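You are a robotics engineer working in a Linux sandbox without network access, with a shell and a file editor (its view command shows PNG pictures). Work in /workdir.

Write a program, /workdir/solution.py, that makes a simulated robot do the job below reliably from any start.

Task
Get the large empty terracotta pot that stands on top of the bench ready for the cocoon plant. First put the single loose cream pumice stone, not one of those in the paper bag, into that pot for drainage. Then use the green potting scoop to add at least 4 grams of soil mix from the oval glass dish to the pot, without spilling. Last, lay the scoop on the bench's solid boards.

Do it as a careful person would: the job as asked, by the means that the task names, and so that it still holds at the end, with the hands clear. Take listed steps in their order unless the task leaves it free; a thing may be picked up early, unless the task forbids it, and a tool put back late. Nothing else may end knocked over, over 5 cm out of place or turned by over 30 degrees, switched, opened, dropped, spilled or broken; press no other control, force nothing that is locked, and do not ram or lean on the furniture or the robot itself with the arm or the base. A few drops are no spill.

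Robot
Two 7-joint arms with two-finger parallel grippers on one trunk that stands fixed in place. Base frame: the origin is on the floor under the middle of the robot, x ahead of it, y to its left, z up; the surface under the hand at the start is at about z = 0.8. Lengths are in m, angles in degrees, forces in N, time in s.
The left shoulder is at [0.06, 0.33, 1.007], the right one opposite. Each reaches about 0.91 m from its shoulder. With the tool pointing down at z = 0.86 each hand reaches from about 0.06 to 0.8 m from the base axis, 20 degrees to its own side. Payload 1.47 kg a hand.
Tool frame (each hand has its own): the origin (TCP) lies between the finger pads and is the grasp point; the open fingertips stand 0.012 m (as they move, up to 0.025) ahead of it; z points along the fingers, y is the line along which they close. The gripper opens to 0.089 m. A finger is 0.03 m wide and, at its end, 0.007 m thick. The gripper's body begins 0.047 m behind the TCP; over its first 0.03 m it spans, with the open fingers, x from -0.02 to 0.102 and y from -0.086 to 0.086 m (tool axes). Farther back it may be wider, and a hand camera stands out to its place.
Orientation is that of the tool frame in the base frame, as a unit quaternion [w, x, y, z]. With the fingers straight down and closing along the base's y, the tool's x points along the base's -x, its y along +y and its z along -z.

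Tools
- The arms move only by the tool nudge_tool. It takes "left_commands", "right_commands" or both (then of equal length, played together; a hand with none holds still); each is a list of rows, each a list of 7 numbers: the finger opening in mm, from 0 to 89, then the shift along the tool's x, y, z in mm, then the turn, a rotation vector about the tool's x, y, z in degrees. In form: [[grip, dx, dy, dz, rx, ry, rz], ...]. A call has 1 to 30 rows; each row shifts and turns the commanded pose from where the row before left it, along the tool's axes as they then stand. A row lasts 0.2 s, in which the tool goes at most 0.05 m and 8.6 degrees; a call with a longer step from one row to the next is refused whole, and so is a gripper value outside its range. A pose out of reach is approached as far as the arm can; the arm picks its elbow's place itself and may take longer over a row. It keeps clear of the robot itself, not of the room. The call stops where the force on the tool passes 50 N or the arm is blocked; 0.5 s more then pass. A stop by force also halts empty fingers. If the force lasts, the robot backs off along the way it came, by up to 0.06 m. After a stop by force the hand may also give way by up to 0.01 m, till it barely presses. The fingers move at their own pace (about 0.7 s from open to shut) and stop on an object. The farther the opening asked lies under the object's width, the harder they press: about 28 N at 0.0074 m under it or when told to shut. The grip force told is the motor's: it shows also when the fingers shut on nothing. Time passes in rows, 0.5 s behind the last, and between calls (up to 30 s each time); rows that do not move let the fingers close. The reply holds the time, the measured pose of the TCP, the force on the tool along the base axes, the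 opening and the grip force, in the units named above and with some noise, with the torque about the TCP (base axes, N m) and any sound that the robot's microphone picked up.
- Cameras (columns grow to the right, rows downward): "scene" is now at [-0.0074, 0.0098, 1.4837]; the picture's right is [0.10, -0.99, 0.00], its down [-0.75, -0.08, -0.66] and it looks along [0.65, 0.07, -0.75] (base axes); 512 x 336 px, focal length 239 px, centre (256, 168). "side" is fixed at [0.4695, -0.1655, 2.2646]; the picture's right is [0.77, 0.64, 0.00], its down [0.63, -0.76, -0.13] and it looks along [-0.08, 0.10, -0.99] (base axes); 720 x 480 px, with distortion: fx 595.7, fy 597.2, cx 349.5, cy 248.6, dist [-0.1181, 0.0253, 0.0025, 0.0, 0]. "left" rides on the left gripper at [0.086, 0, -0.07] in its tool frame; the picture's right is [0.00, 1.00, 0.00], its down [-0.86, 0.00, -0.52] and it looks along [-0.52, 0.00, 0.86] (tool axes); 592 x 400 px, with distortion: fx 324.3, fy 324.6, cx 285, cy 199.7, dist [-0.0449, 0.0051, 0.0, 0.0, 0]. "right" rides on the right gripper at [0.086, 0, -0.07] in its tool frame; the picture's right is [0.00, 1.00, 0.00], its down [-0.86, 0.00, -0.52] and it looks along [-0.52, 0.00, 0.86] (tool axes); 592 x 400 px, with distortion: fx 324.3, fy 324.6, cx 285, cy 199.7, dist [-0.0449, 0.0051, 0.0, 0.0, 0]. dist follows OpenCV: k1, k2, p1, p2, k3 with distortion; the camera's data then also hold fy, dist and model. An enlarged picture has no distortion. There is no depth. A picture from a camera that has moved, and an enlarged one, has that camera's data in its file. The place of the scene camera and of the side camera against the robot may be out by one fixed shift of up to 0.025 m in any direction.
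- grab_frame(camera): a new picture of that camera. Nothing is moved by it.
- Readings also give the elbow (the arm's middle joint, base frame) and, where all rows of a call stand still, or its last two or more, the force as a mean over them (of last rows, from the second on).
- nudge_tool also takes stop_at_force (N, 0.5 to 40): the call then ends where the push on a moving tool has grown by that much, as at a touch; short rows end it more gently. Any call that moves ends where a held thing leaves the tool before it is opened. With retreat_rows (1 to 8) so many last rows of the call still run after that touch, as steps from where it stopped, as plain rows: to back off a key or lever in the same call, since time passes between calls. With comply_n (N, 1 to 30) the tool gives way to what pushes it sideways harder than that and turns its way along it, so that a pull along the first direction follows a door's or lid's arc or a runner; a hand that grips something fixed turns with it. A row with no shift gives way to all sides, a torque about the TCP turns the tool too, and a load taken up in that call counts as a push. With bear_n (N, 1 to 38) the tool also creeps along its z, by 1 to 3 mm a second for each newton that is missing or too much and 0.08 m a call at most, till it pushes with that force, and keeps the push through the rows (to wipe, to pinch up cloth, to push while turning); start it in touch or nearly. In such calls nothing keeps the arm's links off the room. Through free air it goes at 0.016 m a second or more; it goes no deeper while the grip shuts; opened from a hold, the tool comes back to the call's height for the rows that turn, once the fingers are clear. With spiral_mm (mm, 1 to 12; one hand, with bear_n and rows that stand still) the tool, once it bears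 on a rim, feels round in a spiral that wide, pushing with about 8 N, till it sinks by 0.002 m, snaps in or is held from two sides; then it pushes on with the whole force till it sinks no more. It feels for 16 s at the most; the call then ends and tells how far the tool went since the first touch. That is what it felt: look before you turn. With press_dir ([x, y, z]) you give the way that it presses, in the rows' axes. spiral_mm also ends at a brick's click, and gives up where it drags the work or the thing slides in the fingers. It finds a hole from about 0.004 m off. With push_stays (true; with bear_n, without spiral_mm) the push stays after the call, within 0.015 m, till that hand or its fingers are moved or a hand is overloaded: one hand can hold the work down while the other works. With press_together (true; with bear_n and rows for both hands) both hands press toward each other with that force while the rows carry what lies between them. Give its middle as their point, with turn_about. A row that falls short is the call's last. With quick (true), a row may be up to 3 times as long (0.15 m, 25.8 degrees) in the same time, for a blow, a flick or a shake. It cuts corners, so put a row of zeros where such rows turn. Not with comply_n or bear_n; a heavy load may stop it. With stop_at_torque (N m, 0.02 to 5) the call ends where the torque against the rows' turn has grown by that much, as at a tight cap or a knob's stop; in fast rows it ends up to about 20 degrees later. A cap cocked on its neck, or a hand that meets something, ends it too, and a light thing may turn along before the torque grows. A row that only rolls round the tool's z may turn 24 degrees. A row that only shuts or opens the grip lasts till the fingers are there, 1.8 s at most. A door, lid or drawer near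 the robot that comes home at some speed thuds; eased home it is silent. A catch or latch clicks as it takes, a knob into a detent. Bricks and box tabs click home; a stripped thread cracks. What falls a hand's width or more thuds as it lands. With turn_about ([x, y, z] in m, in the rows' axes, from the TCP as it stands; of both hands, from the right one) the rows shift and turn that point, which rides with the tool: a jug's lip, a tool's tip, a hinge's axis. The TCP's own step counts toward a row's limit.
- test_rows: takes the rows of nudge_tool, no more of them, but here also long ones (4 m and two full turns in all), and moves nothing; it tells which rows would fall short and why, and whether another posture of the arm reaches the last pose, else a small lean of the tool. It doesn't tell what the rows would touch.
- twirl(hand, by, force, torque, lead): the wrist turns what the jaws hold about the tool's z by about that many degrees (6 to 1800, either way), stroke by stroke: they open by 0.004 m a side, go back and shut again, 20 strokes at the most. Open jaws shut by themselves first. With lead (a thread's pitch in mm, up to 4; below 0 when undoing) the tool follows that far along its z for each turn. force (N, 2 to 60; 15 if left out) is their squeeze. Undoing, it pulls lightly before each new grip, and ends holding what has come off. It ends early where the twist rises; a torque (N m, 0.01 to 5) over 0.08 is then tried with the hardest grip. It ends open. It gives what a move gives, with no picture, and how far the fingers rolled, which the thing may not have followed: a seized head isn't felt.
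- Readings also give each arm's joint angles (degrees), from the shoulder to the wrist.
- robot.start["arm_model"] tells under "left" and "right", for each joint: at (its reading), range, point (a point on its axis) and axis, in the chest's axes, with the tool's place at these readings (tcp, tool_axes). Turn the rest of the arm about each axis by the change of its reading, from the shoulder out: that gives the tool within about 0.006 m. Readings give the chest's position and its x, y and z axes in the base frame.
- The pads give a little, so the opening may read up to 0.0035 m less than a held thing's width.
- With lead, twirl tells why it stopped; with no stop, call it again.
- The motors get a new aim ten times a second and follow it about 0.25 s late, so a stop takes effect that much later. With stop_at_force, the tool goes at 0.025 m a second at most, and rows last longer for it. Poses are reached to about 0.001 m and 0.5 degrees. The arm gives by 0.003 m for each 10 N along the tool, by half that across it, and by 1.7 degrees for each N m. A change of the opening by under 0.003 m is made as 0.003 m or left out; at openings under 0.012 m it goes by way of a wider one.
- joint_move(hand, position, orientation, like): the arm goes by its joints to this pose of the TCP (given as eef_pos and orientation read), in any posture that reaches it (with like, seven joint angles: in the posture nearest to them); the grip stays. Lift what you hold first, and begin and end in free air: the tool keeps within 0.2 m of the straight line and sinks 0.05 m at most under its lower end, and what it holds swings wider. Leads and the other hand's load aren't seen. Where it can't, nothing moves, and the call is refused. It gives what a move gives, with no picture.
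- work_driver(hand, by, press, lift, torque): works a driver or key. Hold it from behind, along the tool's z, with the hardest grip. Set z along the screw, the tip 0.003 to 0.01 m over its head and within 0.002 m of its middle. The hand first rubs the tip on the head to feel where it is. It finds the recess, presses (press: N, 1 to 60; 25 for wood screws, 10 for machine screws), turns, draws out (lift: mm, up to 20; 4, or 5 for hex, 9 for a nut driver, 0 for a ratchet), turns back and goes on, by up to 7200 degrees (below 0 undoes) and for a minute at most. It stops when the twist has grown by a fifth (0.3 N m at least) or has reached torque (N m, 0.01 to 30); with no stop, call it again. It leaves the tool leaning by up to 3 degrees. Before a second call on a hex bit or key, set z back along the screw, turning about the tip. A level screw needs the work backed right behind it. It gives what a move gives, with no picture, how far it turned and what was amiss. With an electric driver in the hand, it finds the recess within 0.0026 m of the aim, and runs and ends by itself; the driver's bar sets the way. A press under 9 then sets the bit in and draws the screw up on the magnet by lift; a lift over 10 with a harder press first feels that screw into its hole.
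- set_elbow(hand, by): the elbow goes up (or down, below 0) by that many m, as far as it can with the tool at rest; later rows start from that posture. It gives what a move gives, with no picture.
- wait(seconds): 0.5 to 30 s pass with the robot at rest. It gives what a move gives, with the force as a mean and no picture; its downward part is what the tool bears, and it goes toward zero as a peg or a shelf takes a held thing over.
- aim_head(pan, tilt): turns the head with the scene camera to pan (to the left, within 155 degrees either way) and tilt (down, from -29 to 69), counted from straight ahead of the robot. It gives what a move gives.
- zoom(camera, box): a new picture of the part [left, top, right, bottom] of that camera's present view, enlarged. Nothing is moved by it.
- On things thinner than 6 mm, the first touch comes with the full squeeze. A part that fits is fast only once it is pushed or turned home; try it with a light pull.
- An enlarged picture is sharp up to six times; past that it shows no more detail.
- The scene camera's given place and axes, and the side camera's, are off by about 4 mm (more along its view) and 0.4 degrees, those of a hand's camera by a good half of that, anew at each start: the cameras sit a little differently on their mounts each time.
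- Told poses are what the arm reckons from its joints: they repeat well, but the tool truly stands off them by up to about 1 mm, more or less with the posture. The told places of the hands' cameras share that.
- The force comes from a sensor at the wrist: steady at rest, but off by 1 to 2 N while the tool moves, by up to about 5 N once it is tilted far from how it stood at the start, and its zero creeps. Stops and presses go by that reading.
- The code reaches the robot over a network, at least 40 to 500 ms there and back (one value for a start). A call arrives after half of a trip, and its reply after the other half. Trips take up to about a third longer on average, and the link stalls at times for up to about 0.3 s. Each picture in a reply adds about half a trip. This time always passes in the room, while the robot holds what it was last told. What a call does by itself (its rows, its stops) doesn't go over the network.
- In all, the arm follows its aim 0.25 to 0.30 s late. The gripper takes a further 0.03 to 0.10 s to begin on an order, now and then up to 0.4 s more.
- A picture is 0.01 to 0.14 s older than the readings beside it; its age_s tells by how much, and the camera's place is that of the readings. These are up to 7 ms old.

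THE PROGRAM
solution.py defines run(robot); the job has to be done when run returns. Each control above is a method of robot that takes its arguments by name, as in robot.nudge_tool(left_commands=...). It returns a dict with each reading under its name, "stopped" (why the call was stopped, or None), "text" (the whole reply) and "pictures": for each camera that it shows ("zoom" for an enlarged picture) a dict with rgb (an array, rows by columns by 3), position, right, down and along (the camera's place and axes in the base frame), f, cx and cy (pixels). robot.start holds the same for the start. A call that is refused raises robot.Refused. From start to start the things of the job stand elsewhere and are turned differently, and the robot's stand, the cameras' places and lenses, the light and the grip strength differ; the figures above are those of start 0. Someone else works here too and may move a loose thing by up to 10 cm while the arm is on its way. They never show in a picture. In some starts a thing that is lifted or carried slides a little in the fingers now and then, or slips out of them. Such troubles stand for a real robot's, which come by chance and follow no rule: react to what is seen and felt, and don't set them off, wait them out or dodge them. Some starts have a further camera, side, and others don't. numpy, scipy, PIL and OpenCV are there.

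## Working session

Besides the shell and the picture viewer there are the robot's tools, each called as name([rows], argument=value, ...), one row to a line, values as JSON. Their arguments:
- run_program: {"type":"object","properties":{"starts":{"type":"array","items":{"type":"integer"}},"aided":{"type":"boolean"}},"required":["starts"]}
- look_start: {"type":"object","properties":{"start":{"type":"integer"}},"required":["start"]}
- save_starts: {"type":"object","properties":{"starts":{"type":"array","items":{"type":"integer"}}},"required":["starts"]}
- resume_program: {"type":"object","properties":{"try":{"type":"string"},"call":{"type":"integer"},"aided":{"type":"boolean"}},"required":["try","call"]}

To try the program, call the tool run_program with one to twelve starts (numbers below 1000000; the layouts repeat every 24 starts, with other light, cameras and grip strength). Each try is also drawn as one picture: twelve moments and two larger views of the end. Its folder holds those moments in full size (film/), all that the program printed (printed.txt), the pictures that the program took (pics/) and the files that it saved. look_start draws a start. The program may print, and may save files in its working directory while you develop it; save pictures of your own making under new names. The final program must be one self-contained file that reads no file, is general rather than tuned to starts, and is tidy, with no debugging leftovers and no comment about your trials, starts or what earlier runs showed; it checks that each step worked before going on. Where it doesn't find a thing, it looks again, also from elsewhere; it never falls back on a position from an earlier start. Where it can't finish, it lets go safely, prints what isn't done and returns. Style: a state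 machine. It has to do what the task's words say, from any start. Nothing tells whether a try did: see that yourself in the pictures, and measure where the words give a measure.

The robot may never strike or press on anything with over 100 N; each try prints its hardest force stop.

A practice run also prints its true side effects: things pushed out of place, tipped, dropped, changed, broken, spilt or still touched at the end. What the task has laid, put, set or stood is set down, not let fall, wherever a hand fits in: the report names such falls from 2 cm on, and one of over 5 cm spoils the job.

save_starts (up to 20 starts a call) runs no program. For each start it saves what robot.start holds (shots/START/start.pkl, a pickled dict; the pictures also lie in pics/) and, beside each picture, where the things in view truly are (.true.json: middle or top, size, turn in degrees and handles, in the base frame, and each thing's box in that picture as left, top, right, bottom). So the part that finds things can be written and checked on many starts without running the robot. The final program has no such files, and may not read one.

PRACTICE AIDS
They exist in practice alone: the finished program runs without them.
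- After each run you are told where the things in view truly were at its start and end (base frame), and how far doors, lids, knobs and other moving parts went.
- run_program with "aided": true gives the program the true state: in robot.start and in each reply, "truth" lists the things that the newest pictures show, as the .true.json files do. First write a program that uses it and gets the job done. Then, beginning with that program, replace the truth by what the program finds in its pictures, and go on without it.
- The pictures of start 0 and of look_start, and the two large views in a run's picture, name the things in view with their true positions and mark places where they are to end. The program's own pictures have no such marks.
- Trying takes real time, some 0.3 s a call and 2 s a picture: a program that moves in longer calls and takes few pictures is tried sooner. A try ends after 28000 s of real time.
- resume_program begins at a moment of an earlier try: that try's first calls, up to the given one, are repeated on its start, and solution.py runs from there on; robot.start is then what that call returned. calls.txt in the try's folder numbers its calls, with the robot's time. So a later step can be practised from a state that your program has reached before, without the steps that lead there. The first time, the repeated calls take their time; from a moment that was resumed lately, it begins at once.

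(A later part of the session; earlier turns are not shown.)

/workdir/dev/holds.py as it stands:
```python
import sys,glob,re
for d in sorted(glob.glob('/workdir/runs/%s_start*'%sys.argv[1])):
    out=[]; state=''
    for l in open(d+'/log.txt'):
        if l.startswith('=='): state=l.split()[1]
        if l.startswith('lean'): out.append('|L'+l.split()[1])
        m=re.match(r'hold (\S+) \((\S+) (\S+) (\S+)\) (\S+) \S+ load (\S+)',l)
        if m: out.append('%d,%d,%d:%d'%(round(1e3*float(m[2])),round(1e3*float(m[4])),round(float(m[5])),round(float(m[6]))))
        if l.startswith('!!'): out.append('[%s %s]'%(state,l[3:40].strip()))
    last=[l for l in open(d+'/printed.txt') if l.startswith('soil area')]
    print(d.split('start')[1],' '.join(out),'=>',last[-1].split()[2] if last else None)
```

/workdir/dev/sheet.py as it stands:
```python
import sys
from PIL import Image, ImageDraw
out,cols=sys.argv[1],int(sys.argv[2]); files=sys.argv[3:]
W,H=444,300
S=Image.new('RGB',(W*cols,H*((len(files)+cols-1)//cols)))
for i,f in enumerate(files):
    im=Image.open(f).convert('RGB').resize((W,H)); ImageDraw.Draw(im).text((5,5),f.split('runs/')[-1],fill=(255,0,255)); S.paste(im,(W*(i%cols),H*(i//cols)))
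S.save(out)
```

run_program(starts=[408,418,398])

```text
start 408: the program ran to its end; ended at 149 s after 98 calls; force stops 0; side effects: none; picture: runs/047_start408/film.png
truly, at the start (base frame, m): pumice stone middle [0.36, 0.382, 0.811], turned -6.0 degrees; large terracotta pot middle [0.388, -0.229, 0.849], turned -116.0 degrees; green potting scoop middle [0.402, -0.37, 0.804], turned 9.0 degrees; oval glass dish middle [0.39, 0.1, 0.826], turned -90.0 degrees; potting bench top [0.46, 0.05, 0.8], turned -90.0 degrees; cocoon plant leaf middle [0.528, -0.027, 0.805], turned 40.0 degrees; cocoon plant leaf middle [0.583, 0.041, 0.805], turned -70.0 degrees; sprung prong of the tweezer spoon middle [0.565, 0.261, 0.805], turned to -0.0 degrees (shut 0.0, open 15.0); cocoon plant leaf middle [0.572, -0.103, 0.805], turned -140.0 degrees; tool drawer middle [0.416, 0.05, 0.705], slid to 0.0 (shut 0.0, open 0.32); tweezer spoon middle [0.581, 0.285, 0.805], turned 70.0 degrees
truly, at the end (base frame, m): pumice stone middle [0.356, -0.214, 0.821], turned 166.0 degrees; large terracotta pot middle [0.388, -0.229, 0.849], turned -116.0 degrees; green potting scoop middle [0.422, -0.413, 0.804], turned 61.0 degrees; oval glass dish middle [0.39, 0.1, 0.826], turned -90.0 degrees; potting bench top [0.46, 0.05, 0.8], turned -90.0 degrees; lid middle [0.6, 0.605, 0.894], turned -90.0 degrees; pebble cup middle [0.575, -0.495, 0.838], turned -90.0 degrees; fertiliser jar middle [0.6, 0.605, 0.849], turned -90.0 degrees; cream glazed pot middle [0.575, -0.335, 0.858], turned -90.0 degrees; fertiliser saucer middle [0.625, 0.44, 0.809], turned -90.0 degrees; kitchen scale tare button middle [0.509, 0.74, 0.819], slid to -0.0 (shut 0.0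, open 0.002); moisture meter middle [0.675, -0.668, 0.813], turned -90.0 degrees; tweezer spoon middle [0.581, 0.285, 0.805], turned 70.0 degrees; pot saucer middle [0.575, -0.71, 0.81], turned -90.0 degrees; sprung prong of the tweezer spoon middle [0.565, 0.261, 0.805], turned to -0.0 degrees (shut 0.0, open 15.0)
truly, parts that move: sprung prong of the tweezer spoon turns from 0 (shut) to 15 (open) degrees: -0 at the start, -0 to -0 on the way, -0 at the end; tool drawer slides from 0 (shut) to 320 (open) mm: 0 at the start, 0 to 0 on the way, 0 at the end; kitchen scale tare button slides from 0 (shut) to 2 (open) mm: -0 at the start, -0 to -0 on the way, -0 at the end; label drawer slides from 0 (shut) to 320 (open) mm: 0 at the start, 0 to 0 on the way, 0 at the end; cloth drawer slides from 0 (shut) to 320 (open) mm: 0 at the start, 0 to 0 on the way, 0 at the end
soil area 38.8 poured 12.5 {'survey': 2}
Done: the stone and the soil mix are in the pot, and the scoop lies on the bench.

start 418: the program ran to its end; ended at 169 s after 99 calls; force stops 0; side effects: none; picture: runs/047_start418/film.png
truly, at the start (base frame, m): pumice stone middle [0.52, 0.449, 0.811], turned -158.0 degrees; large terracotta pot middle [0.423, -0.209, 0.849], turned 23.0 degrees; green potting scoop middle [0.332, -0.459, 0.804], turned -97.0 degrees; oval glass dish middle [0.39, 0.05, 0.826], turned -90.0 degrees; potting bench top [0.46, 0.0, 0.8], turned -90.0 degrees
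truly, at the end (base frame, m): pumice stone middle [0.422, -0.18, 0.815], turned -165.0 degrees; large terracotta pot middle [0.423, -0.209, 0.849], turned 23.0 degrees; green potting scoop middle [0.334, -0.47, 0.804], turned 60.0 degrees; oval glass dish middle [0.39, 0.05, 0.826], turned -90.0 degrees; potting bench top [0.46, 0.0, 0.8], turned -90.0 degrees; lid middle [0.6, 0.555, 0.894], turned -90.0 degrees; pebble cup middle [0.575, -0.545, 0.838], turned -90.0 degrees; cream glazed pot middle [0.575, -0.385, 0.858], turned -90.0 degrees; fertiliser jar middle [0.6, 0.555, 0.849], turned -90.0 degrees; kitchen scale tare button middle [0.509, 0.69, 0.819], slid to -0.0 (shut 0.0, open 0.002); fertiliser saucer middle [0.625, 0.39, 0.809], turned -90.0 degrees; moisture meter middle [0.675, -0.718, 0.813], turned -90.0 degrees
truly, parts that move: kitchen scale tare button slides from 0 (shut) to 2 (open) mm: -0 at the start, -0 to -0 on the way, -0 at the end; tool drawer slides from 0 (shut) to 320 (open) mm: 0 at the start, 0 to 0 on the way, 0 at the end; sprung prong of the tweezer spoon turns from 0 (shut) to 15 (open) degrees: -0 at the start, -0 to -0 on the way, -0 at the end; label drawer slides from 0 (shut) to 320 (open) mm: 0 at the start, 0 to 0 on the way, 0 at the end; cloth drawer slides from 0 (shut) to 320 (open) mm: 0 at the start, 0 to 0 on the way, 0 at the end
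soil area 28.0 poured 11.3 {'survey': 2}
Done: the stone and the soil mix are in the pot, and the scoop lies on the bench.

start 398: the program ran to its end; ended at 174 s after 98 calls; force stops 0; side effects: none; picture: runs/047_start398/film.png
truly, at the start (base frame, m): pumice stone middle [0.295, 0.269, 0.811], turned -150.0 degrees; large terracotta pot middle [0.467, -0.144, 0.849], turned -172.0 degrees; green potting scoop middle [0.333, -0.36, 0.804], turned 126.0 degrees; oval glass dish middle [0.44, 0.1, 0.826], turned -90.0 degrees; potting bench top [0.51, 0.05, 0.8], turned -90.0 degrees; cocoon plant leaf middle [0.578, -0.027, 0.805], turned 40.0 degrees; cocoon plant leaf middle [0.633, 0.041, 0.805], turned -70.0 degrees; cocoon plant leaf middle [0.622, -0.103, 0.805], turned -140.0 degrees; sprung prong of the tweezer spoon middle [0.615, 0.261, 0.805], turned to -0.0 degrees (shut 0.0, open 15.0); tool drawer middle [0.466, 0.05, 0.705], slid to 0.0 (shut 0.0, open 0.32)
truly, at the end (base frame, m): pumice stone middle [0.493, -0.124, 0.815], turned 158.0 degrees; large terracotta pot middle [0.467, -0.144, 0.849], turned -172.0 degrees; green potting scoop middle [0.381, -0.359, 0.804], turned 60.0 degrees; oval glass dish middle [0.44, 0.1, 0.826], turned -90.0 degrees; potting bench top [0.51, 0.05, 0.8], turned -90.0 degrees; lid middle [0.65, 0.605, 0.894], turned -90.0 degrees; pebble cup middle [0.625, -0.495, 0.838], turned -90.0 degrees; fertiliser jar middle [0.65, 0.605, 0.849], turned -90.0 degrees; cream glazed pot middle [0.625, -0.335, 0.858], turned -90.0 degrees; fertiliser saucer middle [0.675, 0.44, 0.809], turned -90.0 degrees; kitchen scale tare button middle [0.559, 0.74, 0.819], slid to -0.0 (shut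 0.0, open 0.002)
truly, parts that move: sprung prong of the tweezer spoon turns from 0 (shut) to 15 (open) degrees: -0 at the start, -0 to -0 on the way, -0 at the end; tool drawer slides from 0 (shut) to 320 (open) mm: 0 at the start, 0 to 0 on the way, 0 at the end; kitchen scale tare button slides from 0 (shut) to 2 (open) mm: -0 at the start, -0 to -0 on the way, -0 at the end; label drawer slides from 0 (shut) to 320 (open) mm: 0 at the start, 0 to 0 on the way, 0 at the end; cloth drawer slides from 0 (shut) to 320 (open) mm: 0 at the start, 0 to 0 on the way, 0 at the end
soil area 33.0 poured 11.6 {'survey': 2}
Done: the stone and the soil mix are in the pot, and the scoop lies on the bench.
```

```bash
cd /workdir/dev; python holds.py 047 | cut -c1-300; grep -h rim ../runs/047*/log.txt; sed -n '/== deepen/,$p' ../runs/047_start408/log.txt | cut -c1-130; ls ../runs/047_start408/pics | grep right.png | tr '\n' ' '; python sheet.py /tmp/s.png 4 $(ls ../runs/047_start408/pics/*right.png | tail -11) $(ls ../runs/047_start408/pics/*left.png | tail -1)
```

```text
398 |L6 6,15,1:0 -1,4,4:0 -2,4,4:11 -4,4,7:11 -3,6,12:12 -4,8,7:0 -4,6,8:0 => 33.0
408 |L6 3,16,1:0 6,6,1:0 6,6,1:11 6,6,1:12 6,6,2:12 5,7,1:0 6,6,1:0 => 38.8
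418 |L6 5,18,1:0 2,7,2:0 2,7,2:10 -1,8,4:11 -1,8,5:11 -3,9,4:0 -5,10,7:0 => 28.0
rim True 0.0031
rim True 0.002
rim True 0.0004
== deepen_grip 71
carry (20.06 -20.27 -12.14 135.7 -3.555 64.74 -109.8)
  nudge t 74.8 right (0.4236 -0.2845 0.9722) w 0.0095 F (-0.2 0.3 -0.6) (30 -21 -21 136 -7 65 -107) None
pot 0.4222 (0.384 -0.2301 0.898)
hold 0.9299 (0.0033 -0.0033 0.0164) 0.7624 -0.433 load 0
  nudge t 76.5 right (0.3885 -0.2329 0.9427) w 0.0095 F (-0.2 0.2 -0.1) (33 -22 -19 142 0 62 -105) None
  nudge t 78.4 right (0.3893 -0.2325 0.9248) w 0.0095 F (-0.2 0.4 -0.5) (33 -21 -20 144 1 58 -106) stopped in row 7 (right hand): 
rim True 0.002
  nudge t 79.4 right (0.3893 -0.2326 0.9249) w 0.0193 F (-0.4 0.2 -0.4) (33 -21 -20 144 1 58 -106) None
  nudge t 80.6 right (0.3872 -0.236 0.9136) w 0.0193 F (-0.2 0.4 0.4) (33 -20 -20 145 1 56 -107) None
  nudge t 81.6 right (0.3873 -0.236 0.9139) w 0.0095 F (0 0.1 0.9) (33 -21 -20 145 1 56 -107) None
  nudge t 83 right (0.3876 -0.2355 0.9717) w 0.0095 F (-0.4 0.1 -0.3) (32 -25 -18 139 -0 67 -105) None
== dig 83
carry (29.01 9.091 13.89 106.9 -1.61 64.35 -76.8)
  nudge t 85.6 right (0.4421 0.0161 0.9635) w 0.0095 F (0 -0.1 0.1) (44 9 -2 107 1 64 -79) None
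hold 1 (0.0062 -0.004 0.0061) 1.007 -0.9493 load 0
  nudge t 87.2 right (0.4579 -0.0055 0.9632) w 0.0095 F (0.1 -0.1 -0.1) (51 15 -2 100 -23 75 -64) None
dish 0.8916 (0.388 0.104 0.84) 80
  nudge t 88.6 right (0.4613 -0.0145 0.9474) w 0.0095 F (0.3 -0.1 -0.3) (54 18 -2 100 -31 79 -58) None
  nudge t 94.6 right (0.4321 0.0348 0.8761) w 0.0095 F (0.2 -0.5 0) (56 24 -2 101 -25 69 -54) None
  nudge t 97.2 right (0.432 0.0357 0.921) w 0.0095 F (-0.2 0.2 -0.5) (42 13 2 109 1 59 -77) None
hold 0.9159 (0.0056 -0.0037 0.0062) 0.8793 -2.274 load 10.73
  nudge t 103.9 right (0.4298 0.0352 0.9231) w 0.0095 F (-0.1 0.2 -0.4) (42 1 4 130 -10 30 -67) None
  nudge t 105.3 right (0.4315 0.0356 0.921) w 0.0095 F (0 0.1 -0.4) (40 14 4 107 0 61 -76) None
hold 0.9299 (0.0056 -0.0037 0.0061) 1.163 -3.064 load 12.4
  nudge t 106.7 right (0.4272 0.0457 0.9611) w 0.0095 F (0.1 0.2 -0.3) (40 13 5 101 1 69 -75) None
== pour 106.7
  nudge t 111.5 right (0.4219 -0.2901 0.9606) w 0.0095 F (-0.1 0.1 -0.4) (24 -18 -16 135 -6 66 -109) None
pot 0.4 (0.3852 -0.2323 0.898)
hold 0.9299 (0.0057 -0.0036 0.006) 2.172 -3.413 load 12.5
  nudge t 118.2 right (0.398 -0.2478 0.9963) w 0.0095 F (0.8 -0.7 -0.6) (26 -4 28 140 -61 98 -39) None
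  nudge t 122.6 right (0.384 -0.2212 1.014) w 0.0095 F (0.9 -0.1 -1.2) (32 13 31 134 -67 120 -29) None
hold 0.771 (0.0047 -0.0034 0.007) 1.368 -2.128 load 0
  nudge t 126.1 right (0.4219 -0.288 0.9821) w 0.0095 F (-0.3 0.3 0.3) (25 -22 -12 136 -14 66 -100) None
== lay_scoop 126.1
carry (-0.2551 -19.47 -15.73 137 1.703 62.27 -76.03)
  nudge t 128.9 right (0.4166 -0.4169 0.9612) w 0.0095 F (-0.1 0.5 -0.1) (9 -21 -24 137 -2 62 -73) None
  nudge t 130.3 right (0.418 -0.417 0.8673) w 0.0095 F (-0.1 0.2 0) (10 -11 -27 146 2 45 -77) None
hold 0.9486 (0.0057 -0.0044 0.0065) 1.474 -2.06 load 0
  nudge t 131.4 right (0.4173 -0.4174 0.8466) w 0.0095 F (-0.3 0.6 -0.2) (11 -8 -28 147 5 41 -81) None
  nudge t 133.5 right (0.4189 -0.4177 0.827) w 0.0095 F (-0.6 0.7 0.7) (12 -5 -29 148 8 38 -83) stopped in row 7 (right hand): the
  nudge t 134.7 right (0.4189 -0.4177 0.8272) w 0.0344 F (-0.4 0 0.6) (12 -5 -29 148 8 38 -83) None
  nudge t 136.1 right (0.4184 -0.4172 0.8566) w 0.0339 F (-0.4 0.2 -0.1) (11 -10 -28 146 4 43 -80) None
  nudge t 137.7 right (0.4169 -0.4171 0.9968) w 0.0888 F (-0.4 0.4 -0.2) (9 -22 -23 133 -2 68 -73) None
scoop 0.9291 (0.4191 -0.4121 0.8112) 60
== check_job 137.7
  nudge t 139.1 right (0.4174 -0.4174 1.05) w 0.0888 F (-0.1 0.1 -0.7) (9 -23 -22 125 -2 77 -72) None
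  joint t 140.9 right (0.4403 -0.5002 1.16) w 0.0888 (2 -10 -22 95 -4 94 -21) None
  nudge t 142.5 left (0.4397 0.5004 1.16) w 0.0888 F (0.1 -0.4 -0.1) (2 -10 -22 95 -4 94 -21) None
  joint t 144.4 left (0.3601 -0.1897 1.051) w 0.0888 (40 6 22 104 -4 46 3) None
  nudge t 145.4 left (0.3608 -0.1879 1.02) w 0.0888 F (0.2 -0.6 0.3) (39 7 22 109 -4 41 2) None
pot 1 (0.3826 -0.2296 0.898)
  nudge t 146.6 left (0.3598 -0.1878 1.051) w 0.0888 F (0.2 -0.6 0.1) (39 6 22 105 -3 45 2) None
  joint t 149.2 left (0.4409 0.4989 1.16) w 0.0888 (-3 -10 -18 95 -3 94 -21) None
000_right.png 007_right.png 052_right.png 055_right.png 065_right.png 066_right.png 076_right.png 083_right.png 087_right.png 091_right.png 092_right.png 096_right.png 101_right.png 108_right.png 
```

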